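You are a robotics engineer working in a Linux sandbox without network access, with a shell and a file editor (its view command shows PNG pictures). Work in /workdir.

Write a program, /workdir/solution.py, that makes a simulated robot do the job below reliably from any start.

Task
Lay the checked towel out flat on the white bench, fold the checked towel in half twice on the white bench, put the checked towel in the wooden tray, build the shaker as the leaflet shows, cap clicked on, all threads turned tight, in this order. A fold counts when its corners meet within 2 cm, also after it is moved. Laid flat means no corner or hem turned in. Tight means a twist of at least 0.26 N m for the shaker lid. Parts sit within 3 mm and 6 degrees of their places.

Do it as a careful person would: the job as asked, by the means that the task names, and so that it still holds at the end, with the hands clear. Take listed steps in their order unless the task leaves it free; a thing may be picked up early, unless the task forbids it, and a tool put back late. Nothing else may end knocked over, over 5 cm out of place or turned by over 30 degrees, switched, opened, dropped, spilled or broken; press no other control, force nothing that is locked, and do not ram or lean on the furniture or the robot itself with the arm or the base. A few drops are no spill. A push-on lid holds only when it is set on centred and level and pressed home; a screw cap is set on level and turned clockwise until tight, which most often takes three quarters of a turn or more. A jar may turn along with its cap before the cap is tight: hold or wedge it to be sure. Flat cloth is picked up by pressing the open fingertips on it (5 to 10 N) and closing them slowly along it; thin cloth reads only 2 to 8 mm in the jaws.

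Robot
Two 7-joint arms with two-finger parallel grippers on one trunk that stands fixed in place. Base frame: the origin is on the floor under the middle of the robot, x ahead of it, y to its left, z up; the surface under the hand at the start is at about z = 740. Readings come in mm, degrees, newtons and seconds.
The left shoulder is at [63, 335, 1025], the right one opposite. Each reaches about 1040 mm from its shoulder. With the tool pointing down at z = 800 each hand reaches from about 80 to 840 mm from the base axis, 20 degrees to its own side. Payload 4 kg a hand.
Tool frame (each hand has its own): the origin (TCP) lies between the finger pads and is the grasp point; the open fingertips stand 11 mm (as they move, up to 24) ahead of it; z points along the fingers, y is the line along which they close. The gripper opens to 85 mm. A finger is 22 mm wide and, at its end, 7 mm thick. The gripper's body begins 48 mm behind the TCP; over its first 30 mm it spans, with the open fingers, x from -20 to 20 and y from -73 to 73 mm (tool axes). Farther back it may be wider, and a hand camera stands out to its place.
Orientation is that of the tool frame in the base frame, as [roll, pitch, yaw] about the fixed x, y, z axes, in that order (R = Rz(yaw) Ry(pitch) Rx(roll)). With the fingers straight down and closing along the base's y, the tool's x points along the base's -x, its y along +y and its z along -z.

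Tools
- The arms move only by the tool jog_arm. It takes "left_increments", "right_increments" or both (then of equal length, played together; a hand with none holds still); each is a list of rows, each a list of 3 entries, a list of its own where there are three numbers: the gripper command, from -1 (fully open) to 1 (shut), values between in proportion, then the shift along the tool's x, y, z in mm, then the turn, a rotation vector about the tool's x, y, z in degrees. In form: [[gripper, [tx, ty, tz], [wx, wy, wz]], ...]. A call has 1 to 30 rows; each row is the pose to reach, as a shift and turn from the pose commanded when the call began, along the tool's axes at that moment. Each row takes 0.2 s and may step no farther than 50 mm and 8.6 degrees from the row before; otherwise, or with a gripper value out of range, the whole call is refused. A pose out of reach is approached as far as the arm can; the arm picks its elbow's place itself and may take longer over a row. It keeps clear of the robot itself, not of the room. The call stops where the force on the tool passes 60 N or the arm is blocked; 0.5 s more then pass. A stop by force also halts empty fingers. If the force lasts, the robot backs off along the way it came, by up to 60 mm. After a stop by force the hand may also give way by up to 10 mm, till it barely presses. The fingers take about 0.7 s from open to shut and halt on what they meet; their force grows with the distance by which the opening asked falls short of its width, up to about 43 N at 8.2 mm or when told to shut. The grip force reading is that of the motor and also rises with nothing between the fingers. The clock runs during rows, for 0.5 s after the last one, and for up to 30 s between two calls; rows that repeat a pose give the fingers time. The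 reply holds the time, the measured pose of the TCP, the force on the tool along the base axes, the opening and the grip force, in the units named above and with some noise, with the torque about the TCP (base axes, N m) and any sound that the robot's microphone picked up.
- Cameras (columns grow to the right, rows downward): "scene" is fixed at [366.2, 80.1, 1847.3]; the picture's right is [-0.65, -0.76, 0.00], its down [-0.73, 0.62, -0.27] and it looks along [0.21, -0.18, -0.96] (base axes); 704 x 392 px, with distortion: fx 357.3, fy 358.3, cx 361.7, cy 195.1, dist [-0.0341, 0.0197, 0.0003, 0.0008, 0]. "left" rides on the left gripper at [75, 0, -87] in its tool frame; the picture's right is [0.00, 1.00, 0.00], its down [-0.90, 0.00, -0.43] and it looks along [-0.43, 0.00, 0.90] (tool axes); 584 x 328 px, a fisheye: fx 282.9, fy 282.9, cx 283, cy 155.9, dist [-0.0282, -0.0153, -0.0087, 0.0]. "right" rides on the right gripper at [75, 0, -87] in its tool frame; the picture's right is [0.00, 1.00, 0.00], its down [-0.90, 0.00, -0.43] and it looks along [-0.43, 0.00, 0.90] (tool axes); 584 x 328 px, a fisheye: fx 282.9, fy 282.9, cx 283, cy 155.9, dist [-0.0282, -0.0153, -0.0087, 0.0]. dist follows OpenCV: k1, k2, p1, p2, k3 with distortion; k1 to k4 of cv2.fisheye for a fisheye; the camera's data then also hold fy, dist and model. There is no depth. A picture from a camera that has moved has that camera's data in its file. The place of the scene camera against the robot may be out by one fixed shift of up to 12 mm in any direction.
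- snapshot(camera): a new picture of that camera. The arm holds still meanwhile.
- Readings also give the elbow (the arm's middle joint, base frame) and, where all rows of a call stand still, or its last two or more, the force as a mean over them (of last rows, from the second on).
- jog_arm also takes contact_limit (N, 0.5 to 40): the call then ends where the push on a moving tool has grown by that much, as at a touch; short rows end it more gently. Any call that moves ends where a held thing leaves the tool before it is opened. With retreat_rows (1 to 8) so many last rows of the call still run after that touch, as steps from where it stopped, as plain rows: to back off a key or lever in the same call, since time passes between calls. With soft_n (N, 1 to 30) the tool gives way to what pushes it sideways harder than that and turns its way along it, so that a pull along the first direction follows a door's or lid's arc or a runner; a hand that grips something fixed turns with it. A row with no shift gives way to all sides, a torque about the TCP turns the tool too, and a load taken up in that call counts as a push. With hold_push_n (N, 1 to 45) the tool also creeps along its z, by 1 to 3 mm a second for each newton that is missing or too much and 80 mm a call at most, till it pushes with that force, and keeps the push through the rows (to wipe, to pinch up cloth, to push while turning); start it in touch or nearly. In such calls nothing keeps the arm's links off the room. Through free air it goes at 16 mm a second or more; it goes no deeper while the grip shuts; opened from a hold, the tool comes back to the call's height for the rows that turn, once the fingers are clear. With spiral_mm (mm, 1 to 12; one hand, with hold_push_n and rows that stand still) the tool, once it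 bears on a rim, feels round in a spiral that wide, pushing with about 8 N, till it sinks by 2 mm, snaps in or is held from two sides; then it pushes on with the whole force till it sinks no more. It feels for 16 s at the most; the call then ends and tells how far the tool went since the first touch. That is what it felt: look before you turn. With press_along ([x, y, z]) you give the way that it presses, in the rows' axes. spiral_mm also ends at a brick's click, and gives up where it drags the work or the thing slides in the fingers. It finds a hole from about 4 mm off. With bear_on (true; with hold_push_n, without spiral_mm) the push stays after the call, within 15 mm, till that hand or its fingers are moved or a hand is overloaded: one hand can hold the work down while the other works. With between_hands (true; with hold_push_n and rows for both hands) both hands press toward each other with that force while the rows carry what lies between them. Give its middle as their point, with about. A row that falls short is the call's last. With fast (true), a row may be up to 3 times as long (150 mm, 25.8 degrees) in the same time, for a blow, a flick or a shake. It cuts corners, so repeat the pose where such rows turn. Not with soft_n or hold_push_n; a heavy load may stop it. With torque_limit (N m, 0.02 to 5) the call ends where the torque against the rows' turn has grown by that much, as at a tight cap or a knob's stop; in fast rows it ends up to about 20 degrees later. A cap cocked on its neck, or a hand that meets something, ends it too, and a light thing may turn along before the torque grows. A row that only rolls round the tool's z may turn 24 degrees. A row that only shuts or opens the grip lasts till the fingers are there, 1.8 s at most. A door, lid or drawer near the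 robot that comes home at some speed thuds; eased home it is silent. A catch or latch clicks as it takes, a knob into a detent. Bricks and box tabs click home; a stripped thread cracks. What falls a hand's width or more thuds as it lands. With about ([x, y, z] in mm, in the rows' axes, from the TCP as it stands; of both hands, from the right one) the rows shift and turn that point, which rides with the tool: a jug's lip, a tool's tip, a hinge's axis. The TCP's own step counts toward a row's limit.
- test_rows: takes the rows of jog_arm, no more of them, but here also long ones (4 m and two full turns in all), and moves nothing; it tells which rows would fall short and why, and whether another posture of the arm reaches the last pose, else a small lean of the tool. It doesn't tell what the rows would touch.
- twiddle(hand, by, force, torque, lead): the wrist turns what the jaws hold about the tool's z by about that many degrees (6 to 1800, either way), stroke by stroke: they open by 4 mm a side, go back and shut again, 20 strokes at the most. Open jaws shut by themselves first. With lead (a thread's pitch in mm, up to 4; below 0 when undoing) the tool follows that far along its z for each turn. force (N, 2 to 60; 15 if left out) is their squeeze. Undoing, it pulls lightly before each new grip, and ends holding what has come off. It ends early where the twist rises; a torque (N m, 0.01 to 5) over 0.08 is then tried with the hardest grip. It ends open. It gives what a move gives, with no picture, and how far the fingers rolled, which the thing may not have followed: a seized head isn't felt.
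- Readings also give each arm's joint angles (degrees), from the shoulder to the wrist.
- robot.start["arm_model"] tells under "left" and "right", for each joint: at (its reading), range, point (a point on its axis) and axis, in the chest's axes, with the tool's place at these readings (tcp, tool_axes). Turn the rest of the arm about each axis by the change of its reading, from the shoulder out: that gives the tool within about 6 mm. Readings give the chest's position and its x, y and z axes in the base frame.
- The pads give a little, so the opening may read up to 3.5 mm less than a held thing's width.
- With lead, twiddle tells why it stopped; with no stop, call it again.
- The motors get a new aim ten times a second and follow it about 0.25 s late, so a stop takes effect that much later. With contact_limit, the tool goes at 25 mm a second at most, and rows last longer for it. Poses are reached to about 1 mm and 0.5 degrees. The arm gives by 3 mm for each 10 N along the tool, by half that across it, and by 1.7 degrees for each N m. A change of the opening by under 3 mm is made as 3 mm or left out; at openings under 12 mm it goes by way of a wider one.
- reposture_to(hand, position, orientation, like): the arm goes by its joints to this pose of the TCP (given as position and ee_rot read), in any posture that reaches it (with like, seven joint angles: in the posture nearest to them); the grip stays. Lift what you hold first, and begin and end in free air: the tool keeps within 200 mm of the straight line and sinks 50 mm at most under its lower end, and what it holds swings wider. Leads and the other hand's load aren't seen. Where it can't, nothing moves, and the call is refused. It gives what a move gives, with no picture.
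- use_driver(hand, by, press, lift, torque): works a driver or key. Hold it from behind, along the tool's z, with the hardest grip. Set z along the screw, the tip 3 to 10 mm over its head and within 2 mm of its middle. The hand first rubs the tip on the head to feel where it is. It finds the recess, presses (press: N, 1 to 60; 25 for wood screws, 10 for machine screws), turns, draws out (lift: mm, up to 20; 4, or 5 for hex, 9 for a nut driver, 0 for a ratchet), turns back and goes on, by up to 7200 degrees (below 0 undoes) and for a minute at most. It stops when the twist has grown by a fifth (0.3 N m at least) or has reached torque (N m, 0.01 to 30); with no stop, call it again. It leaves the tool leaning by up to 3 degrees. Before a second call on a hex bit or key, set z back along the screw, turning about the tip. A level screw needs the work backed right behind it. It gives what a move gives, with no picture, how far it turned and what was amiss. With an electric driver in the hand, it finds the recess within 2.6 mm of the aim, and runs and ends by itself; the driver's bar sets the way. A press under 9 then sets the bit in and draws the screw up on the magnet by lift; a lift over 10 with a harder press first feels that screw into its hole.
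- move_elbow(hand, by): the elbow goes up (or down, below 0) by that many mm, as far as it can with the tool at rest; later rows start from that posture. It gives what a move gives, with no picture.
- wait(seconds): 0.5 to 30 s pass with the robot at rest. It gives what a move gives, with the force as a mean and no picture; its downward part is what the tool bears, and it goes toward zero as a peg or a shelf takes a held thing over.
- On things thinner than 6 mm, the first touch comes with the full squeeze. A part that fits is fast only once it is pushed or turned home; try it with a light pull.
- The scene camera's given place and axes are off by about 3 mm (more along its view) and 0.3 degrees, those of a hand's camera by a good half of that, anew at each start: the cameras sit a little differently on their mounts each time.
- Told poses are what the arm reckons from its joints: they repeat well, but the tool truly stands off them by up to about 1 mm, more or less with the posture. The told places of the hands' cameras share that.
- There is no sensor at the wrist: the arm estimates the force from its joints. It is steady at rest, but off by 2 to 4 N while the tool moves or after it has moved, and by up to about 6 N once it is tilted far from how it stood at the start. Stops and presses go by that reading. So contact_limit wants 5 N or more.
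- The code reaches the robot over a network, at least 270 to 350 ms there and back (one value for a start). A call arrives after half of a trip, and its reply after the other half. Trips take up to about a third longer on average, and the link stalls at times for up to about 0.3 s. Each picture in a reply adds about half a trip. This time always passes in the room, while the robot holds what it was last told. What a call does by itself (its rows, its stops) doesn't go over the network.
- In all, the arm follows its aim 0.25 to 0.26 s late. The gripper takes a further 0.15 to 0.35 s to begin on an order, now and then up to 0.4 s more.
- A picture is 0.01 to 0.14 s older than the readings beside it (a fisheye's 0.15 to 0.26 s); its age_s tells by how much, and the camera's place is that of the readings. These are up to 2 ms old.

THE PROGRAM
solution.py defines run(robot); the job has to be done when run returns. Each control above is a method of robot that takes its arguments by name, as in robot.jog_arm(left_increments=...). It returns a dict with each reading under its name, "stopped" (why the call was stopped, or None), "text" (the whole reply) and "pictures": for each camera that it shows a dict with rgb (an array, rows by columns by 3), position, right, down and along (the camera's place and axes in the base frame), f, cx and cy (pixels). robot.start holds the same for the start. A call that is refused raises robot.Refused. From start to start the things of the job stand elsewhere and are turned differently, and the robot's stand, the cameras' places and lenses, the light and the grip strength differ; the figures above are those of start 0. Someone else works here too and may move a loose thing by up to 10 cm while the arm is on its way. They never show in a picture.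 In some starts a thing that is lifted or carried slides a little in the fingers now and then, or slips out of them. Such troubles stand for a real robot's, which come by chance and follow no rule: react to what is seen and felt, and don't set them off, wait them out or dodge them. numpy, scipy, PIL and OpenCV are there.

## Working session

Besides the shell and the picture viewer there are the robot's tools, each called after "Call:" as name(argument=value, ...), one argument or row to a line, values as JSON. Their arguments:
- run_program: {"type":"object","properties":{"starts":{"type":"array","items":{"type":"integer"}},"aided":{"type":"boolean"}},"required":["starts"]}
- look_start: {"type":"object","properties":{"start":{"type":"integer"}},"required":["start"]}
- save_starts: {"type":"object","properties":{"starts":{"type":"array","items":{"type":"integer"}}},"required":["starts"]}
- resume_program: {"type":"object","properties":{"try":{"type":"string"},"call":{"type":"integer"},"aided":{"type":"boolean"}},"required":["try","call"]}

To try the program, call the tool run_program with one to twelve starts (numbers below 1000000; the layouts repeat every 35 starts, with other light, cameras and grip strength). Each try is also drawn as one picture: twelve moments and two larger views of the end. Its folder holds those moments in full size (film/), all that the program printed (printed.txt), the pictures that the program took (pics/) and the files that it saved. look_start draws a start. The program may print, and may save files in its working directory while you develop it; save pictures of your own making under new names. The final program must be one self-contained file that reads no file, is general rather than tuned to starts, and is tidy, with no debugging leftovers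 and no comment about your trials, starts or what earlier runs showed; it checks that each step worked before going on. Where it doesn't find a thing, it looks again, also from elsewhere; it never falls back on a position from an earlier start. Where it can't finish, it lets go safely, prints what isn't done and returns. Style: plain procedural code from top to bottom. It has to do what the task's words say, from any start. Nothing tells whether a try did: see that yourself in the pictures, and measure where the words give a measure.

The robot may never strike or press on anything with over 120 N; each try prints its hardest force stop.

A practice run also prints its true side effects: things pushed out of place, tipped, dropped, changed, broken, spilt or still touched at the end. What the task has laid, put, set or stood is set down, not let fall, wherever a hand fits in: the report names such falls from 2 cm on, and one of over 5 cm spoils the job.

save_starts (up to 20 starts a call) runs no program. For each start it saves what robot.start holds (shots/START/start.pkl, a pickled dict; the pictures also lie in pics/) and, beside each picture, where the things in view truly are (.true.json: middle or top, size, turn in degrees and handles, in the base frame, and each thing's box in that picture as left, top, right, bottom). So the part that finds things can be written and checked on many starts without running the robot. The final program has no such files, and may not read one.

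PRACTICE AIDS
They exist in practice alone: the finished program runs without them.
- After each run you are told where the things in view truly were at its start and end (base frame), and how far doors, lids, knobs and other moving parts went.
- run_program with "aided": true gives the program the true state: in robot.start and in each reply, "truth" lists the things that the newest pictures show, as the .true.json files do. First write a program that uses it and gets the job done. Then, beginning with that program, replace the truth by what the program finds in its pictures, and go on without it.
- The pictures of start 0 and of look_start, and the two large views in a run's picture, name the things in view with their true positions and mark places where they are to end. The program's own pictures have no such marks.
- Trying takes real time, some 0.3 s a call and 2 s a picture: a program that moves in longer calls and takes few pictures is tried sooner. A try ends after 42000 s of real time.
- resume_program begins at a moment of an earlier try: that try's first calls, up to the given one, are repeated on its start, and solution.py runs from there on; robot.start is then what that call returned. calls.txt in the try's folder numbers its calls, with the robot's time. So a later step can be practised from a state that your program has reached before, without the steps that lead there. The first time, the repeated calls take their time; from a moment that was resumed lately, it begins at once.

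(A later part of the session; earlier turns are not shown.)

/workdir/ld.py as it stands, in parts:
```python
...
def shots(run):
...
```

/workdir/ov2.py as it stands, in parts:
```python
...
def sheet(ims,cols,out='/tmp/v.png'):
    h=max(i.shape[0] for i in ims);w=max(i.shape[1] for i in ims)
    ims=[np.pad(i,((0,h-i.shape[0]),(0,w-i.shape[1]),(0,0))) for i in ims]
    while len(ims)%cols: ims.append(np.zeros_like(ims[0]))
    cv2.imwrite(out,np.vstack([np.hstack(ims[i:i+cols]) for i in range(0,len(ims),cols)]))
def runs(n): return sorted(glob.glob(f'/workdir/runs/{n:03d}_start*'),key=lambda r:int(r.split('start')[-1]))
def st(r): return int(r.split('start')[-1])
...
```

```bash
cd /workdir && grep -n -B12 -A3 'TROUBLE' runs/031_start30/log.txt | grep -v -E ' (AT|TR) ' | cut -c1-300; cat mock.py | head -30
```

```text
237-    >> rows [8 8 8 8 8 8 1 0]
238-    >> STEP the second fold 163.9
239-68 t 168.7 l [236.0, 79.6, 860.1] [151, 15, -8] F [-0.4, 0.8, 1.3] gap 85.3 0.0 q [22, 23, -1, 134, -51, 42, 26] el [217, 273, 1411] take_left_side/swing 
240-69 t 177.0 r [431.3, -88.4, 929.8] [180, 0, 0] F [0.8, -1.5, -0.9] gap 85.3 0.0 q [33, 25, 1, 97, 0, 58, -33] el [211, -237, 1406] take_left_side/swing 
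241-70 t 179.4 r [415.3, 27.8, 774.8] [-180, 15, 0] F [0.6, -0.5, -0.9] gap 0.0 21.5 q [37, 52, -4, 81, -8, 59, -35] el [326, -134, 1285] fold_along/take_left_side 
242-71 t 181.1 r [415.7, 28.1, 767.8] [-180, 15, 0] F [-0.8, -2.5, 9.3] gap 0.0 20.9 q [37, 52, -4, 81, -8, 58, -35] el [329, -132, 1281] take_left_side/bear 
243-72 t 182.5 l [241.5, 42.5, 817.8] [151, 21, -11] F [-1.6, 1.2, 1.2] gap 85.3 0.0 q [25, 35, -3, 126, -53, 42, 25] el [283, 233, 1368] take_left_side/grip_overhang 
244-73 t 183.7 l [220.1, 42.2, 775.7] [150, 21, -11] F [-2.6, 0.6, 2.1] gap 85.3 0.0 q [23, 42, -8, 130, -62, 33, 36] el [322, 226, 1337] take_left_side/grip_overhang 
245-74 t 186.3 l [207.2, 42.6, 748.1] [151, 20, -11] F [-1.1, -0.5, 2.3] gap 85.3 0.1 q [21, 47, -13, 132, -70, 26, 46] el [351, 226, 1311] take_left_side/grip_overhang stopped in row 9 (left hand): the force on the tool changed by as much as was asked; the commanded pose now lies on the row's line,
246:    !! TROUBLE there is no room for the fingers beside the bench ['dev_run', 'fold_along', 'take_left_side', 'grip_overhang']
247-75 snap left 85.3 trouble
248-   TW trouble 75 [[211, 63, 734], [220, -252, 741], [221, -255, 742], [213, 55, 738]] 0.52 759.0
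import sys,os,pickle,numpy as np,importlib.util,traceback
sys.path.insert(0,'/workdir')
from scipy.spatial.transform import Rotation as Rot
from lib0 import loadpic,truth
import ov
class Refused(Exception): pass
def balls(p,r,g):
    out=[(p+r@[0,0,z],rad) for z,rad in((10,10+g/4),(-20,14+g/4),(-55,30+g/4),(-90,42),(-140,45),(-200,45),(-260,48),(-310,55))]
    return out+[(p+r@[75,0,-95],28)]
def clear(a,b): return min(np.linalg.norm(p-q)-r-s for p,r in a for q,s in b)
class Mock:
    Refused=Refused
    def __init__(s,start,m):
        s.m=m;s.start=pickle.load(open(f'/workdir/shots/{start}/start.pkl','rb'));s.r={k:v for k,v in s.start.items() if k not in('pictures','arm_model')}
        s.r['text']='';s.r['stopped']=None;s.start['truth']=s.r['truth']=list(truth(start).values());s.pics={};b=truth(start)['white bench']['top'];s.r['truth'].append(dict(name='shaker leaflet',centre=[b[0]+190,b[1]-300,850],yaw=-90))
    def ik(s,h):
        p=np.array(s.r[h+'_position']);r=Rot.from_euler('xyz',s.r[h+'_ee_rot'],degrees=True).as_matrix()
        q,c=s.m.posture(h,p,r)
        if c>3: print('  reach?',h,np.round(p),round(c,1),np.round(q),traceback.extract_stack()[-4].name,traceback.extract_stack()[-5].name)
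        s.r[h+'_joint angles']=list(q);s.r[h+'_elbow']=list(s.m.forward(h,q)[2][3])
    def out(s): return dict(s.r)
    def jog_arm(s,left_increments=None,right_increments=None,**kw):
        if left_increments and right_increments: assert len(left_increments)==len(right_increments)
        cur={h:(np.array(s.r[h+'_position']),Rot.from_euler('xyz',s.r[h+'_ee_rot'],degrees=True)) for h in('left','right')};best=999
        for k in range(len(left_increments or right_increments)):
            B=[]
            for h,rows in(('left',left_increments),('right',right_increments)):
                p,r=cur[h];g=s.r[h+'_finger_gap']
                if rows: p,r,g=p+r.apply(rows[k][1]),r*Rot.from_rotvec(rows[k][2],degrees=True),(1-rows[k][0])*42.5
                B.append(balls(p,r.as_matrix(),g))
```

```bash
cd /workdir && for s in 9 17; do echo == $s; sed -n '/f2 open/,$p' runs/031_start$s/log.txt | grep -E '^[0-9]+ t' | cut -c1-200 | head -16; done; python3 -c "
import pickle
s=pickle.load(open('shots/9/start.pkl','rb'))
import pprint;pprint.pprint(s['arm_model']['left'],width=200,compact=True)"
```

```text
== 9
91 t 204.2 r [584.0, -280.5, 827.6] [-140, 0, 0] F [-1.3, -0.6, 0.5] gap 13.3 0.0 q [-29, 54, -22, 85, -26, 57, 29] el [353, -497, 1277] dev_run/fold_along 
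92 t 209.8 l [324.7, -225.1, 777.4] [-175, 0, 0] F [0.1, 1.8, -0.8] gap 0.0 31.5 q [54, 63, -30, 58, 31, 70, -82] el [288, 32, 1216] fold_along/smooth 
93 t 211.3 l [324.9, -225.3, 769.0] [-175, 0, 0] F [-0.4, 2.5, 7.3] gap 0.0 31.5 q [54, 64, -30, 58, 31, 69, -82] el [288, 30, 1212] smooth/bear 
94 t 212.8 l [324.6, -224.8, 814.8] [-175, 0, 0] F [-0.4, -0.1, 0.6] gap 0.0 31.2 q [54, 61, -30, 57, 29, 74, -81] el [281, 39, 1234] fold_along/smooth 
95 t 215.3 l [379.3, 66.4, 960.6] [180, 0, 0] F [0.2, -0.6, 0.1] gap 85.0 0.0 q [10, 25, -42, 98, 18, 64, -57] el [232, 307, 1408] dev_run/fold_along 
96 t 219.2 r [502.0, -265.4, 778.3] [-175, 0, 0] F [-1.1, 0.2, 0.0] gap 0.0 33.0 q [2, 40, -3, 106, -5, 33, -1] el [330, -324, 1348] fold_along/smooth 
97 t 220.8 r [502.5, -265.1, 767.9] [-175, 0, 0] F [-1.3, -0.3, 3.8] gap 0.0 32.3 q [2, 41, -3, 107, -5, 32, -1] el [337, -323, 1342] smooth/bear 
98 t 222.4 r [502.4, -265.0, 816.6] [-175, 0, 0] F [-1.1, -1.6, 0.7] gap 0.0 32.2 q [3, 36, -3, 105, -5, 39, -2] el [304, -324, 1367] fold_along/smooth 
99 t 224.2 r [407.0, -181.1, 930.0] [180, 0, 0] F [-0.7, -0.2, -0.6] gap 85.0 0.0 q [22, 17, -1, 109, 1, 53, -24] el [177, -288, 1427] fold_along/look_at_packet 
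101 t 231.6 l [485.7, 91.8, 1019.9] [180, 0, -90] F [-0.2, -0.2, -0.9] gap 85.0 0.0 q [28, 26, -2, 78, 1, 77, 60] el [225, 248, 1403] look_at_tray/swing 
103 t 235.1 r [578.9, -384.3, 960.0] [180, 0, 0] F [-1.4, -1.2, 0.3] gap 70.6 0.0 q [-4, 33, 4, 78, -2, 70, 8] el [286, -351, 1379] dev_run/put_in_tray 
104 t 240.1 l [264.7, -242.8, 869.9] [-145, 0, -90] F [0.7, 0.4, 0.8] gap 85.0 0.1 q [87, 48, 0, 76, 41, 60, -20] el [80, 15, 1303] put_in_tray/swing 
105 t 246.3 r [491.1, -215.1, 756.8] [180, 0, 0] F [-0.1, -1.1, 1.1] gap 70.6 0.1 q [16, 42, 2, 106, -3, 31, -12] el [334, -256, 1335] dev_run/put_in_tray 
107 t 248.5 l [269.5, -242.4, 822.8] [-145, 0, -90] F [1.4, 0.1, 2.0] gap 78.4 0.2 q [86, 53, -1, 78, 44, 56, -24] el [88, -3, 1281] put_in_tray/grip_overhang 
108 t 249.5 l [269.4, -242.5, 823.0] [-145, 0, -90] F [1.4, 0.0, 2.0] gap 78.4 0.0 q [86, 52, -1, 78, 44, 56, -24] el [87, -3, 1281] put_in_tray/grip_overhang 
109 t 250.6 l [269.4, -242.5, 822.9] [-145, 0, -90] F [1.4, 0.1, 2.0] gap 78.4 0.0 q [86, 53, -1, 78, 44, 56, -24] el [87, -3, 1281] put_in_tray/grip_overhang 
== 17
95 t 203.1 r [534.3, -247.0, 828.0] [-140, 0, 0] F [-1.2, -1.1, -1.6] gap 12.9 0.1 q [-30, 50, -27, 97, -26, 48, 30] el [332, -496, 1300] dev_run/fold_along 
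96 t 204.1 l [206.1, -218.1, 783.4] [-152, -2, 0] F [-0.4, 1.5, 0.5] gap 13.2 0.1 q [70, 79, -45, 30, -134, -108, 88] el [208, -55, 1109] fold_along/smooth 
97 t 206.1 l [206.5, -218.6, 770.0] [-152, -2, 0] F [-0.8, 3.2, 2.5] gap 0.0 29.3 q [70, 80, -45, 30, -133, -107, 88] el [209, -56, 1101] smooth/bear 
98 t 207.4 l [206.3, -218.4, 784.3] [-152, -2, 0] F [-0.9, 2.4, 1.0] gap 0.0 29.9 q [70, 79, -46, 30, -133, -108, 88] el [208, -55, 1109] fold_along/smooth 
99 t 210.3 l [378.6, 75.9, 959.8] [180, 0, 0] F [-0.9, 1.5, 1.3] gap 85.2 0.0 q [-6, 37, -73, 100, -142, -72, 104] el [307, 368, 1363] dev_run/fold_along 
100 t 214.1 r [444.1, -233.7, 777.7] [-175, 0, 0] F [0.1, 1.5, 0.7] gap 0.0 32.5 q [7, 36, -4, 117, -4, 26, -7] el [306, -305, 1365] fold_along/smooth 
101 t 215.7 r [444.8, -233.1, 769.0] [-175, 0, 0] F [-0.7, -0.3, 2.6] gap 0.0 33.0 q [7, 37, -4, 117, -4, 25, -7] el [313, -304, 1360] smooth/bear 
102 t 217.1 r [444.5, -233.4, 818.8] [-175, 0, 0] F [-0.5, -0.1, 0.2] gap 0.0 32.8 q [7, 31, -4, 115, -4, 33, -8] el [273, -308, 1387] fold_along/smooth 
103 t 218.8 r [340.0, -158.8, 930.5] [180, 0, 0] F [-1.1, -0.7, -0.3] gap 84.9 0.0 q [28, 12, -4, 117, 1, 51, -32] el [138, -295, 1437] fold_along/look_at_packet 
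105 t 229.4 l [468.0, 79.0, 1020.2] [180, 0, -90] F [-0.4, -0.4, -0.9] gap 85.2 0.0 q [30, 24, -2, 80, 1, 76, 58] el [213, 246, 1408] look_at_tray/swing 
107 t 232.3 r [515.3, -371.4, 960.7] [-180, 0, 0] F [-1.0, 0.6, 0.1] gap 69.9 0.0 q [-2, 24, 5, 92, -3, 64, 8] el [233, -342, 1408] dev_run/put_in_tray 
108 t 235.9 l [216.1, -210.3, 872.3] [-146, 0, -90] F [-0.1, -0.3, -1.8] gap 85.2 0.1 q [92, 45, 1, 84, 40, 60, -25] el [53, 34, 1324] put_in_tray/swing 
109 t 241.3 r [439.1, -200.6, 758.4] [180, 0, 0] F [1.1, 0.1, 0.9] gap 69.9 0.1 q [20, 39, 2, 115, -3, 26, -15] el [311, -243, 1351] dev_run/put_in_tray 
111 t 243.5 l [217.6, -215.8, 823.2] [-145, 0, -90] F [-0.5, 0.0, -0.2] gap 78.0 0.0 q [92, 50, 1, 85, 43, 56, -30] el [52, 9, 1297] put_in_tray/grip_overhang 
112 t 244.6 l [217.3, -215.4, 784.6] [-145, 0, -90] F [0.4, 1.8, -0.4] gap 78.0 0.0 q [93, 54, 2, 85, 44, 52, -34] el [48, -8, 1275] put_in_tray/grip_overhang 
113 t 245.6 l [217.3, -215.3, 784.9] [-145, 0, -90] F [0.5, 1.8, -0.2] gap 78.0 0.0 q [93, 54, 2, 85, 44, 52, -34] el [48, -8, 1275] put_in_tray/grip_overhang 
{'at': [35.39, 44.66, -4.62, 33.69, 3.29, 101.6, 141.87],
 'axis': [[0.0, 0.0, -1.0], [0.5792, 0.8152, 0.0], [0.573, -0.4071, 0.7113], [0.624, 0.7794, -0.0566], [0.7715, -0.6029, 0.2032], [0.6159, 0.7879, -0.0005], [0.0015, -0.0017, -1.0]],
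 'point': [[60.0, 330.0, -128.4], [63.1, 334.4, 0.0], [187.4, 253.9, 149.6], [303.9, 163.3, 299.7], [460.7, 32.7, 342.4], [542.3, -31.3, 363.9], [542.5, -31.8, 196.4]],
 'range': [[-175.0, 175.0], [-126.0, 126.0], [-175.0, 175.0], [2.0, 145.0], [-175.0, 175.0], [-117.0, 117.0], [-175.0, 175.0]],
 'slides': [False, False, False, False, False, False, False],
 'tcp': [542.7, -32.0, 54.4],
 'tool_axes': [[-1.0, -0.0019, -0.0015], [-0.0019, 1.0, -0.0017], [0.0015, -0.0017, -1.0]]}
```

```bash
cd /workdir && python3 sm3.py runs/031_start{0,1,9,11,12,16,17,22} | cut -c1-260
```

```text
== /031_start0  [ variant 0 {'TOWEL_ONLY': True, 'HIGH': 126, 'OVER': 8, 'LEAN': 45, 'GRIP_AT': 30} ]flat 1.0 310 315 432 429; f1 AD -3,8 BC -2,5 [ overhang 2 ]
   c shut AD -3,0,-3 z 763 AB -5,299 BC -1,5 [ rod end moved [ 2 -1] ] [ scoop 2 ] [ base [ 385 -109] [ 585 -120] ] [ corners [ 359 -140] [ 587 -152] ]
   f2 pull A-C 9,66,57 D-C 12,64,58 B-C -1,3 C [ 360 -135] max 87 [ outer [([5, 1]), ([-7])] ] [ corners [ 359 -137] [ 587 -160] ]
   f2 pull A-C 11,31,36 D-C 14,29,36 B-C 0,2 C [ 359 -133] max 48 [ outer [([6, 1]), ([-10])] ] [ corners [ 359 -134] [ 587 -169] ]
   f2 laid A-C 12,11,26 D-C 15,10,26 B-C -1,3 C [ 359 -140] max 32
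   f2 open A-C 6,8,3 D-C 10,0,2 B-C 0,3 C [ 358 -139] max 10
   packet A-C 6,8,4 D-C 10,0,2 B-C 0,3 C [ 358 -139] max 10
   t pushed A-C 3,9,5 D-C 8,1,6 B-C -1,2 C [ 307 -166] max 12 [ overhang 4 ]
   t pinched A-C 11,8,12 D-C 9,-1,0 B-C 0,4 C [ 311 -164] max 18
   t laid A-C 3,10,5 D-C 5,2,-5 B-C -4,4 C [497 126] max 13
   packet A-C -1,9,4 D-C 8,4,2 B-C -3,2 C [488 118] max 11

== /031_start1  [ variant 1 {'TOWEL_ONLY': True, 'HIGH': 142, 'OVER': 4, 'LEAN': 40, 'GRIP_AT': 45} ]flat 0.99 306 315 452 436; f1 AD 0,8 BC 0,9 [ overhang 2 ]
   c shut AD 1,0,-2 z 781 AB 14,290 BC 4,4 [ rod end moved [3 5] ] [ scoop 2 ] [ base [419 -89] [ 619 -123] ] [ corners [ 389 -117] [ 617 -156] ]
   f2 pull A-C 28,72,74 D-C 27,72,73 B-C 4,3 C [ 390 -125] max 106 [ outer [([-7, -6, -3]), ([5])] ] [ corners [ 389 -123] [ 617 -151] ]
   f2 pull A-C 27,30,51 D-C 26,29,50 B-C 4,3 C [ 390 -123] max 65 [ outer [([-1, -4]), ([-8])] ] [ corners [ 389 -125] [ 617 -159] ]
   f2 laid A-C 28,-4,40 D-C 27,-4,38 B-C 4,2 C [ 389 -123] max 48
   f2 open A-C 10,-12,2 D-C 14,-18,1 B-C 5,2 C [ 388 -123] max 22
   packet A-C 9,-11,2 D-C 14,-18,1 B-C 5,2 C [ 388 -123] max 22
   t pushed A-C 8,-11,6 D-C 13,-17,6 B-C 4,3 C [ 354 -127] max 23 [ overhang 4 ]
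   t pinched A-C 6,-14,2 D-C 7,-20,-6 B-C 4,2 C [ 367 -123] max 22
   t laid A-C 5,-15,2 D-C 1,-20,-6 B-C 2,2 C [505 186] max 22
   packet A-C 7,-13,2 D-C 11,-18,2 B-C 2,0 C [484 182] max 21

== /031_start9  [ variant 9 {'TOWEL_ONLY': True, 'HIGH': 142, 'OVER': 12, 'LEAN': 40, 'GRIP_AT': 30} ]flat 0.96 305 312 425 423; f1 AD 0,7 BC -2,10 [ overhang 2 ]
   c shut AD -4,-4,-10 z 768 AB -5,286 BC 1,5 [ rod end moved [1 1] ] [ scoop 2 ] [ base [ 328  -206] [ 524 -231] ] [ corners [ 299 -235] [ 523 -263] ]
   f2 pull A-C 8,66,53 D-C 12,61,61 B-C 2,3 C [ 303 -235] max 87 [ outer [([ 1, -1]), ([-1])] ] [ corners [ 299 -235] [ 523 -265] ]
   f2 pull A-C 10,30,33 D-C 14,25,41 B-C 3,3 C [ 301 -232] max 50 [ outer [([ 4, -2]), ([-17])] ] [ corners [ 299 -234] [ 523 -282] ]
   f2 laid A-C 11,12,26 D-C 15,8,34 B-C 3,3 C [ 300 -242] max 38
   f2 open A-C 7,1,8 D-C 7,-14,1 B-C 3,3 C [ 299 -238] max 17
   packet A-C 6,1,6 D-C 7,-14,1 B-C 3,3 C [ 299 -238] max 17
   t pushed A-C 6,0,6 D-C 8,-14,1 B-C 3,3 C [ 255 -247] max 17
    !! arm can: row 1 (row 1: the arm would meet the other arm; short by 42.0 mm and 0.0 degrees)
    !!  arm can: row 1 (row 1: the arm would meet the other arm; short by 5.0 mm and 0.0 degrees)
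    !! arm can: row 1 (row 1: the arm would meet the other arm; short by 29.0 mm and 0.0 degrees)
    !!  arm can: row 5 (row 5: the arm would meet the other arm; short by 9.0 mm and 0.0 degrees) [ overhang 1 ]
   t pinched A-C 31,-7,11 D-C 8,-13,0 B-C 2,4 C [ 256 -249] max 33
    !! m can: row 11 (row 11: the arm would meet the other arm; short by 18.0 mm and 2.0 degrees)
   t laid A-C -99,135,20 D-C -10,19,0 B-C -45,108 C [484 -52] max 168
   packet A-C -104,136,24 D-C -10,18,0 B-C -47,107 C [485 -53] max 172
   packet A-C -104,136,24 D-C -10,18,0 B-C -47,107 C [485 -53] max 172
   packet A-C -104,136,24 D-C -10,18,0 B-C -47,107 C [485 -53] max 172

== 031_start11  [ variant 11 {'TOWEL_ONLY': True, 'HIGH': 126, 'OVER': 8, 'LEAN': 40, 'GRIP_AT': 45} ]flat 1.0 312 314 455 458; f1 AD -3,10 BC -3,5 [ overhang 2 ]
   c shut AD -3,1,0 z 771 AB 0,296 BC 1,-1 [ rod end moved [-0  0] ] [ scoop 2 ] [ base [ 322  -194] [ 523 -220] ] [ corners [ 294 -223] [ 522 -252] ]
   f2 pull A-C 7,68,63 D-C 10,69,60 B-C 0,-2 C [ 298 -226] max 95 [ outer [([-2, -3]), ([-1])] ] [ corners [ 294 -225] [ 522 -253] ]
   f2 pull A-C 9,30,42 D-C 11,31,39 B-C 1,-2 C [ 297 -224] max 54 [ outer [([ 2, -2]), ([-11])] ] [ corners [ 294 -225] [ 522 -264] ]
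   f2 laid A-C 8,17,30 D-C 11,17,27 B-C 0,-3 C [ 297 -237] max 41
   f2 open A-C 12,-3,3 D-C 10,-6,1 B-C 0,-2 C [ 297 -236] max 13
   packet A-C 12,-3,3 D-C 10,-6,1 B-C 0,-2 C [ 297 -236] max 13
   t pushed A-C 11,-2,10 D-C 10,-5,7 B-C 1,-2 C [ 251 -254] max 15 [ overhang 4 ]
   t pinched A-C 27,-4,20 D-C 9,-8,1 B-C 0,-1 C [ 255 -250] max 37
   t laid A-C 23,22,30 D-C 8,-6,-2 B-C 9,42 C [486  25] max 54
   packet A-C 6,-1,6 D-C 10,-5,5 B-C 7,42 C [486  19] max 47

== 031_start12  [ variant 12 {'TOWEL_ONLY': True, 'HIGH': 134, 'OVER': 8, 'LEAN': 40, 'GRIP_AT': 60} ]flat 0.95 307 315 422 403; f1 AD 0,6 BC -2,6 [ overhang 3 ]
   c shut AD -5,-4,-11 z 761 AB -4,289 BC 0,4 [ rod end moved [4 2] ] [ scoop 2 ] [ base [379 -99] [ 583  -121] ] [ corners [ 351 -128] [ 583 -153] ]
   f2 pull A-C 7,73,51 D-C 10,67,60 B-C 2,2 C [ 356 -131] max 90 [ outer [([-3, -4]), ([-0])] ] [ corners [ 351 -132] [ 583 -154] ]
   f2 pull A-C 8,35,29 D-C 11,29,38 B-C 2,2 C [ 355 -129] max 49 [ outer [([ 3, -1]), ([-15])] ] [ corners [ 351 -131] [ 583 -169] ]
   f2 laid A-C 9,14,21 D-C 12,7,30 B-C 1,3 C [ 354 -138] max 34
   f2 open A-C 14,0,4 D-C 22,-15,-1 B-C 1,3 C [ 357 -139] max 27
   packet A-C 14,0,4 D-C 22,-15,-1 B-C 1,3 C [ 357 -139] max 27
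   t pushed A-C 15,1,10 D-C 23,-14,7 B-C 2,2 C [ 298 -154] max 27 [ overhang 4 ]
   t pinched A-C 19,-5,6 D-C 20,-15,-9 B-C 4,1 C [ 301 -152] max 26
   t laid A-C 14,-1,0 D-C 19,-13,-11 B-C 2,3 C [490 136] max 25
   packet A-C 13,2,10 D-C 23,-10,0 B-C 1,1 C [484 131] max 25

== 031_start16  [ variant 16 {'TOWEL_ONLY': True, 'HIGH': 142, 'OVER': 4, 'LEAN': 45, 'GRIP_AT': 30} ]flat 1.0 306 315 453 451; f1 AD -1,7 BC 0,9 [ overhang 2 ]
   c shut AD 0,-1,-3 z 772 AB 7,291 BC 2,3 [ rod end moved [8 5] ] [ scoop 2 ] [ base [ 370 -143 ] [ 570 -174] ] [ corners [ 341 -171] [ 568 -206] ]
   f2 pull A-C 19,73,64 D-C 19,71,65 B-C 1,1 C [ 345 -175] max 99 [ outer [([-3, -3]), ([1])] ] [ corners [ 341 -174] [ 568 -206] ]
   f2 pull A-C 20,32,44 D-C 20,31,45 B-C 2,1 C [ 344 -172] max 58 [ outer [([ 2, -2]), ([-11])] ] [ corners [ 341 -174] [ 568 -217] ]
   f2 laid A-C 22,5,33 D-C 22,3,34 B-C 2,1 C [ 342 -174] max 41
   f2 open A-C 12,-5,4 D-C 15,-13,1 B-C 2,1 C [ 342 -174] max 19
   packet A-C 12,-5,4 D-C 15,-13,1 B-C 2,1 C [ 342 -174] max 19
   t pushed A-C 10,-4,12 D-C 14,-11,10 B-C 1,1 C [ 301 -199] max 21 [ overhang 4 ]
   t pinched A-C 11,-4,5 D-C 12,-12,-2 B-C 0,1 C [ 307 -197] max 17
   t laid A-C 11,-3,-1 D-C 7,-11,-10 B-C -1,1 C [454  78] max 16
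   packet A-C 11,0,4 D-C 15,-9,3 B-C 1,-1 C [439  72] max 17

== 031_start17  [ variant 17 {'TOWEL_ONLY': True, 'HIGH': 134, 'OVER': 12, 'LEAN': 40, 'GRIP_AT': 45} ]flat 1.0 310 315 455 458; f1 AD -1,6 BC 0,5f1 AD -1,6 BC 0,5 [ overhang 2 ]
   c shut AD -2,0,-3 z 776 AB 10,293 BC 1,1 [ rod end moved [9 6] ] [ scoop 1 ] [ base [ 266   -194] [ 468 -215] ] [ corners [ 238 -224] [ 468 -247] ]
   f2 pull A-C 15,57,73 D-C 16,56,73 B-C 1,0 C [ 241 -223] max 95 [ outer [([-0, -2]), ([-0])] ] [ corners [ 238 -226] [ 468 -248] ]
   f2 pull A-C 15,19,51 D-C 17,18,51 B-C 1,0 C [ 241 -223] max 58 [ outer [([ 2, -2]), ([], )] ] [ corners [ 238 -226] [ 468 -248] ]
   f2 laid A-C 14,-1,43 D-C 15,-2,43 B-C 1,0 C [ 241 -228] max 47
   f2 open A-C 19,-24,1 D-C 15,-28,-2 B-C 1,0 C [ 240 -227] max 31
    !! arm can: row 1 (row 1: the arm would meet the other arm; short by 24.0 mm and 0.0 degrees)
    !! arm can: row 3 (row 3: the arm would meet the other arm; short by 36.0 mm and 0.0 degrees)
   packet A-C 8,-26,1 D-C 10,-30,-2 B-C 0,0 C [ 237 -223] max 31
    !! >> REFUSED swing left [ 212. -215.  870.]
    !! rm can: row 10 (row 10: the arm would meet the other arm; short by 8.0 mm and 1.0 degrees)
   t pushed A-C 9,-26,1 D-C 11,-30,-1 B-C 1,-1 C [ 211 -227] max 31
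    !!  arm can: row 1 (row 1: the arm would meet the other arm; short by 4.0 mm and 0.0 degrees)
    !!  arm can: row 1 (row 1: the arm would meet the other arm; short by 5.0 mm and 0.0 degrees)
    !! arm can: row 1 (row 1: the arm would meet the other arm; short by 17.0 mm and 0.0 degrees)
    !!  arm can: row 3 (row 3: the arm would meet the other arm; short by 4.0 mm and 0.0 degrees) [ overhang 12 ]
   t pinched A-C -6,-24,7 D-C -8,-21,-13 B-C -25,-4 C [ 240 -226] max 30
   t laid A-C -20,119,10 D-C 13,-11,19 B-C 182,154 C [406 -78] max 238
   packet A-C -28,118,1 D-C 14,-12,19 B-C 182,154 C [406 -78] max 238
   packet A-C -28,118,1 D-C 14,-12,19 B-C 182,154 C [406 -78] max 238
   packet A-C -28,118,1 D-C 14,-12,19 B-C 182,154 C [406 -78] max 238

== 031_start22  [ variant 22 {'TOWEL_ONLY': True, 'HIGH': 142, 'OVER': 8, 'LEAN': 40, 'GRIP_AT': 45} ]flat 1.0 309 316 451 433; f1 AD 3,4 BC 0,4 [ overhang 2 ]
   c shut AD -5,-5,-12 z 767 AB 5,292 BC 4,-4 [ rod end moved [ 7 -1] ] [ scoop 2 ] [ base [ 369  -118] [ 573 -145] ] [ corners [ 341 -147] [ 572 -177] ]
   f2 pull A-C 14,71,60 D-C 19,66,69 B-C 4,-4 C [ 347 -151] max 100 [ outer [([-1, -0]), ([2])] ] [ corners [ 341 -147] [ 572 -175] ]
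   f2 pull A-C 13,36,40 D-C 18,29,49 B-C 4,-5 C [ 347 -150] max 62 [ outer [([ 1, -0]), ([-3])] ] [ corners [ 341 -147] [ 572 -178] ]
   f2 laid A-C 13,28,30 D-C 17,21,38 B-C 3,-4 C [ 348 -171] max 48
   f2 open A-C 14,9,6 D-C 19,-4,2 B-C 3,-4 C [ 348 -169] max 19
   packet A-C 14,9,6 D-C 19,-4,2 B-C 3,-4 C [ 348 -169] max 19
   t pushed A-C 11,9,15 D-C 16,-3,11 B-C 2,-4 C [ 304 -183] max 21 [ overhang 4 ]
   t pinched A-C 11,8,-2 D-C 11,-4,-11 B-C -4,-2 C [ 311 -182] max 22
   t laid A-C 19,15,7 D-C 11,-4,-9 B-C -7,1 C [474  94] max 47
   packet A-C 12,10,8 D-C 19,-1,3 B-C 9,-4 C [458  89] max 19
```

```bash
cd /workdir && for s in 0 1 9 11 12 16 17 22; do echo == $s; grep -E '>> (packet|in tray|scene)|TW (t pushed|t pinched)' runs/031_start$s/log.txt | cut -c1-130; done; cat /tmp/a3.py; cat ov2.py
```

```text
== 0
    >> scene [540. -94.] 331.0 [772, 813] (array([574.30947849, 214.13164238]), np.float64(15.0))
    >> packet 4 3 18 [498. -75.] -8 off 3
   TW t pushed 111 [[310, -157, 742], [306, -164, 735], [307, -166, 737], [315, -165, 743]] 0.27 769.0
   TW t pinched 118 [[322, -156, 776], [311, -160, 763], [311, -164, 764], [320, -165, 764]] 0.27 776.0
    >> packet 4 2 15 [563. 282.] 20 off 42
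    >> in tray [-7. 41.]
== 1
    >> scene [593. -99.] 382.9 [839, 806] (array([607.17142658, 217.2857816 ]), np.float64(-7.5))
    >> packet 4 3 18 [526. -69.] -7 off -2
   TW t pushed 92 [[362, -138, 744], [358, -124, 737], [354, -127, 738], [367, -144, 744]] 0.26 775.0
   TW t pinched 99 [[373, -137, 776], [371, -121, 768], [367, -123, 774], [374, -143, 768]] 0.25 776.0
    >> packet 4 2 15 [632. 262.] -10 off 45
    >> in tray [21. 41.]
== 9
    >> scene [ 492. -202.] 281.3 [700, 692] (array([485.51960894, 142.44032495]), np.float64(-3.0))
    >> packet 4 3 18 [ 437. -194.] -10 off -9
   TW t pushed 106 [[261, -247, 748], [258, -244, 740], [255, -247, 742], [263, -261, 743]] 0.26 776.0
   TW t pinched 114 [[287, -256, 754], [258, -245, 741], [256, -249, 743], [264, -262, 743]] 0.26 776.0
    >> in tray [0. 0.]
== 11
    >> scene [ 490. -192.] 282.4 [725, 717] (array([600.45625607,  63.62707671]), np.float64(1.5))
    >> packet 4 3 17 [ 433. -171.] -6 off -2
   TW t pushed 112 [[262, -256, 744], [252, -256, 732], [251, -254, 734], [261, -259, 741]] 0.27 768.0
   TW t pinched 119 [[282, -254, 777], [255, -251, 751], [255, -250, 757], [264, -258, 758]] 0.26 777.0
    >> packet 4 3 20 [593. 110.] 7 off 2
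    >> in tray [-4.  3.]
== 12
    >> scene [541. -96.] 330.3 [774, 733] (array([598.78151306, 192.23806597]), np.float64(-3.0))
    >> packet 4 3 17 [502. -80.] -5 off -2
   TW t pushed 102 [[313, -153, 749], [300, -152, 737], [298, -154, 739], [321, -168, 746]] 0.27 770.0
   TW t pinched 109 [[320, -157, 768], [305, -151, 757], [301, -152, 762], [321, -167, 753]] 0.26 772.0
    >> packet 4 3 19 [606. 210.] 1 off 6
    >> in tray [3. 6.]
== 16
    >> scene [ 539. -145.] 330.1 [757, 757] (array([556.62000572, 118.97117548]), np.float64(1.5))
    >> packet 4 3 18 [ 483. -117.] -9 off 4
   TW t pushed 111 [[311, -203, 744], [302, -198, 730], [301, -199, 732], [315, -210, 742]] 0.26 767.0
   TW t pinched 118 [[318, -201, 772], [307, -196, 762], [307, -197, 767], [319, -209, 765]] 0.26 772.0
    >> packet 3 3 16 [531. 158.] 10 off -2
    >> in tray [-25.  -1.]
== 17
    >> scene [ 437. -195.] 228.9 [670, 686] (array([467.48584363, 129.16325806]), np.float64(12.0))
    >> packet 4 3 16 [ 371. -182.] -10 off -21
   TW t pushed 110 [[220, -253, 743], [212, -228, 741], [211, -227, 742], [222, -257, 741]] 0.25 779.0
   TW t pinched 118 [[234, -250, 761], [215, -230, 747], [240, -226, 754], [232, -247, 741]] 0.24 779.0
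    >> in tray [0. 0.]
== 22
    >> scene [ 548. -119.] 328.9 [808, 808] (array([570.29719864, 164.52839429]), np.float64(-1.5))
    >> packet 4 3 17 [481. -88.] 1 off -1
   TW t pushed 110 [[315, -174, 748], [306, -187, 733], [304, -183, 733], [320, -186, 744]] 0.28 763.0
   TW t pinched 117 [[322, -174, 768], [307, -184, 755], [311, -182, 770], [322, -186, 759]] 0.27 771.0
    >> packet 3 3 15 [551. 185.] 12 off -2
    >> in tray [-23.  -1.]
import sys;sys.path.insert(0,'/workdir')
from ov2 import *
n=int(sys.argv[1]);ims=[];ims2=[]
for r in runs(n):
    S=[d for d in shots(r) if d['tag']=='packet']
    if not S: continue
    for k,L,z in((0,ims,749),(-1,ims2,752)):
        d=S[k];c=d['T'][:,:2].mean(0)+[105,65]
        L.append(ortho([d],c,165,z,1.0,label=str(st(r))))
o=[]
for i in range(0,len(ims),4): o+=(ims[i:i+4]+[ims[0]*0]*4)[:4]+(ims2[i:i+4]+[ims[0]*0]*4)[:4]
sheet(o,4)
from ld import *
def ortho(ds,c,half=260,z=743,step=1.5,marks=(),label=''):
    pts=m.grid(c,half,z,step);ims=[];ws=[]
    for d in ds:
        p=pic(d);im=m.sample(p,pts);dist=np.linalg.norm(pts[...,:2]-p['position'][:2],axis=-1)
        ims.append(np.nan_to_num(im));ws.append(np.isfinite(im).all(-1)/(1+(dist/100)**8))
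    ws=np.array(ws)+1e-12;im=(np.array(ims)*ws[...,None]).sum(0)/ws.sum(0)[...,None]
    im=np.ascontiguousarray(np.uint8(np.clip(im*220,0,255))[::-1,::-1,::-1]);n=im.shape[0]
    px=lambda q:(int(round(n-1-(q[1]-c[1]+half)/step)),int(round(n-1-(q[0]-c[0]+half)/step)))
    d=ds[-1]
    if 'T' in d:
        for q,t in zip(d['T'],'ABCD'): cv2.circle(im,px(q),3,(0,0,255),-1);cv2.putText(im,t,px(q),0,0.45,(0,0,255),1)
    for q,col in marks: cv2.drawMarker(im,px(q),col,cv2.MARKER_CROSS,8,1)
    cv2.putText(im,label,(2,12),0,0.45,(255,0,255),1)
    return im
def sheet(ims,cols,out='/tmp/v.png'):
    h=max(i.shape[0] for i in ims);w=max(i.shape[1] for i in ims)
    ims=[np.pad(i,((0,h-i.shape[0]),(0,w-i.shape[1]),(0,0))) for i in ims]
    while len(ims)%cols: ims.append(np.zeros_like(ims[0]))
    cv2.imwrite(out,np.vstack([np.hstack(ims[i:i+cols]) for i in range(0,len(ims),cols)]))
def runs(n): return sorted(glob.glob(f'/workdir/runs/{n:03d}_start*'),key=lambda r:int(r.split('start')[-1]))
def st(r): return int(r.split('start')[-1])
def bench(r): return np.array(truth(st(r)%35)['white bench']['top'][:2])
def pairs(r,tags):
    S=shots(r);return [(a,b) for a,b in zip(S,S[1:]) if a['tag']==b['tag'] and a['tag'] in tags and a['cam']=='left' and b['cam']=='right' and b['n']==a['n']+1]
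def oldpair(r,tag):
    import ds
    I=ds.items(r);k=[i for i,d in enumerate(I) if d['tag']==tag]
    return (I[k[0]-1],I[k[0]]) if k else None
```

```bash
cd /workdir && python3 /tmp/a3.py 31
```

```text
(no output)
```

View /tmp/v.png

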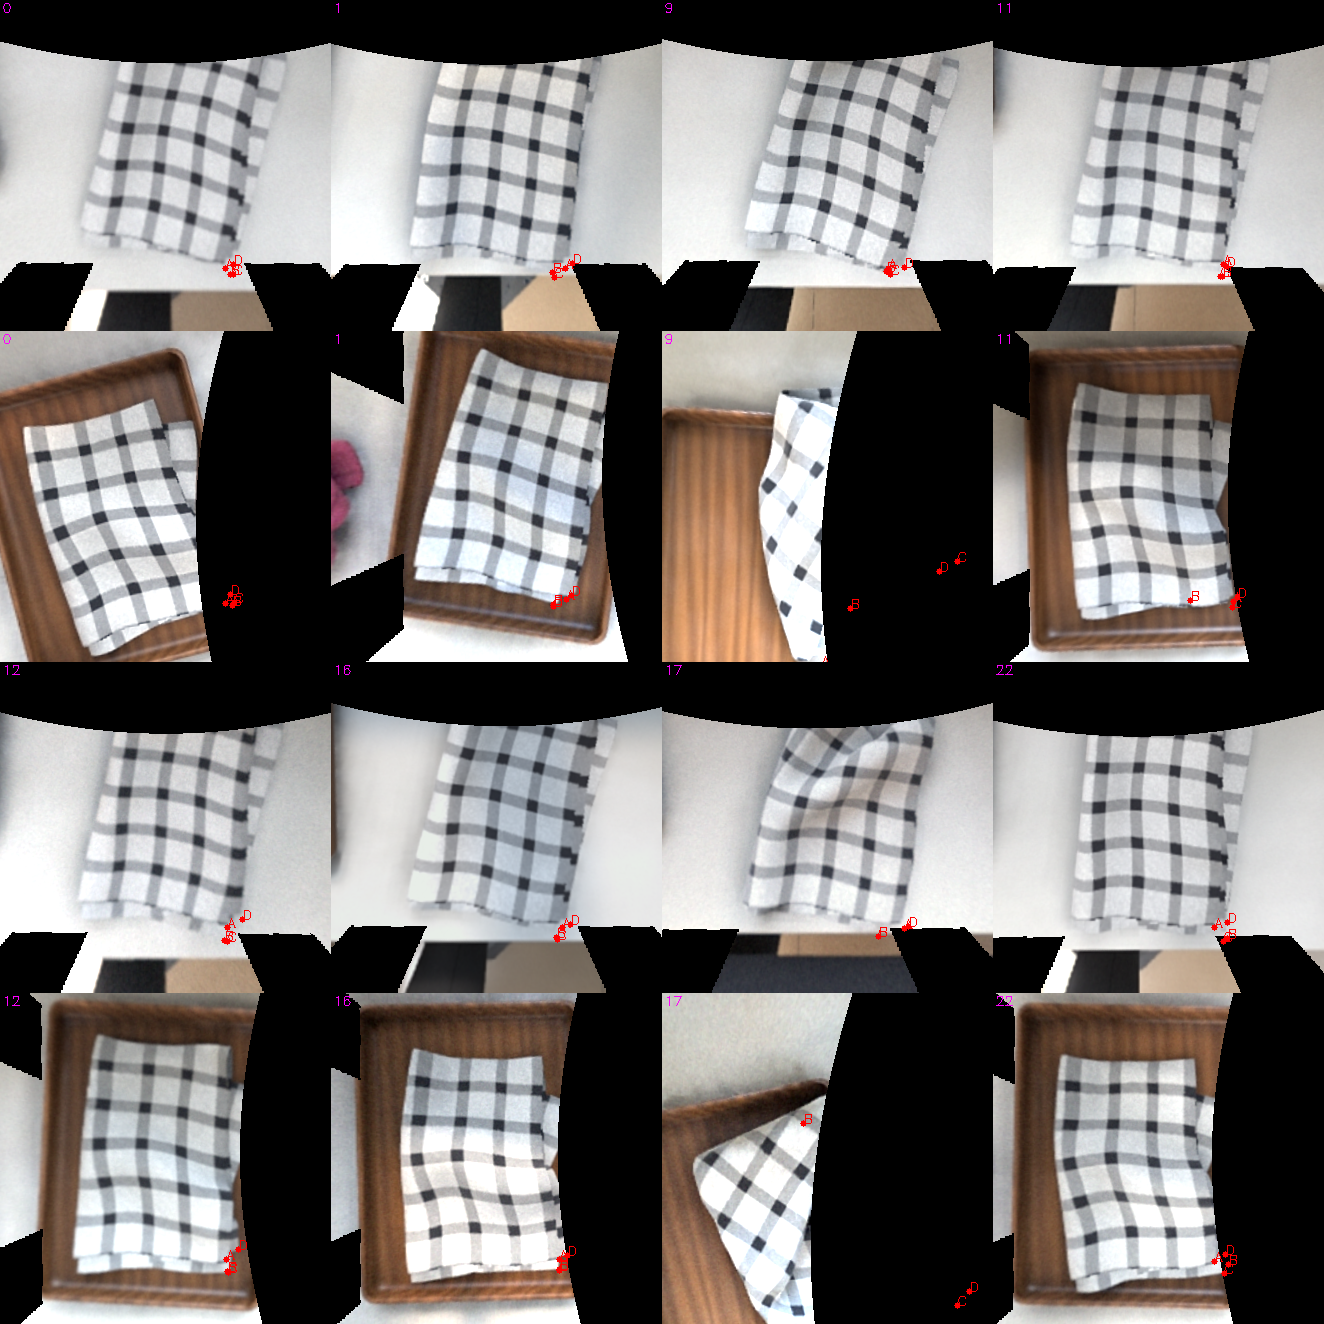

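```bash
cd /workdir && cat > /tmp/a4.py <<'E'
import sys;sys.path.insert(0,'/workdir')
from ov2 import *
n=int(sys.argv[1]);tags=sys.argv[2].split(',');ims=[]
for r in runs(n):
    if st(r) not in map(int,sys.argv[3].split(',')): continue
    S=shots(r)
    for t in tags:
        k=[d for d in S if d['tag']==t.split(':')[0] and (':' not in t or d['cam']==t.split(':')[1])]
        if not k: ims.append(np.zeros((200,300,3),np.uint8));continue
        im=cv2.imread(k[-1]['f']);im=cv2.resize(im,None,fx=.75,fy=.75,interpolation=cv2.INTER_AREA);cv2.putText(im,f'{st(r)} {t}',(2,14),0,.5,(255,0,255),1);ims.append(im)
sheet(ims,len(tags))
E
python3 /tmp/a4.py 31 "f2 pull:right,t pushed,t hang,t laid" 0,16,22
```

```text
(no output)
```

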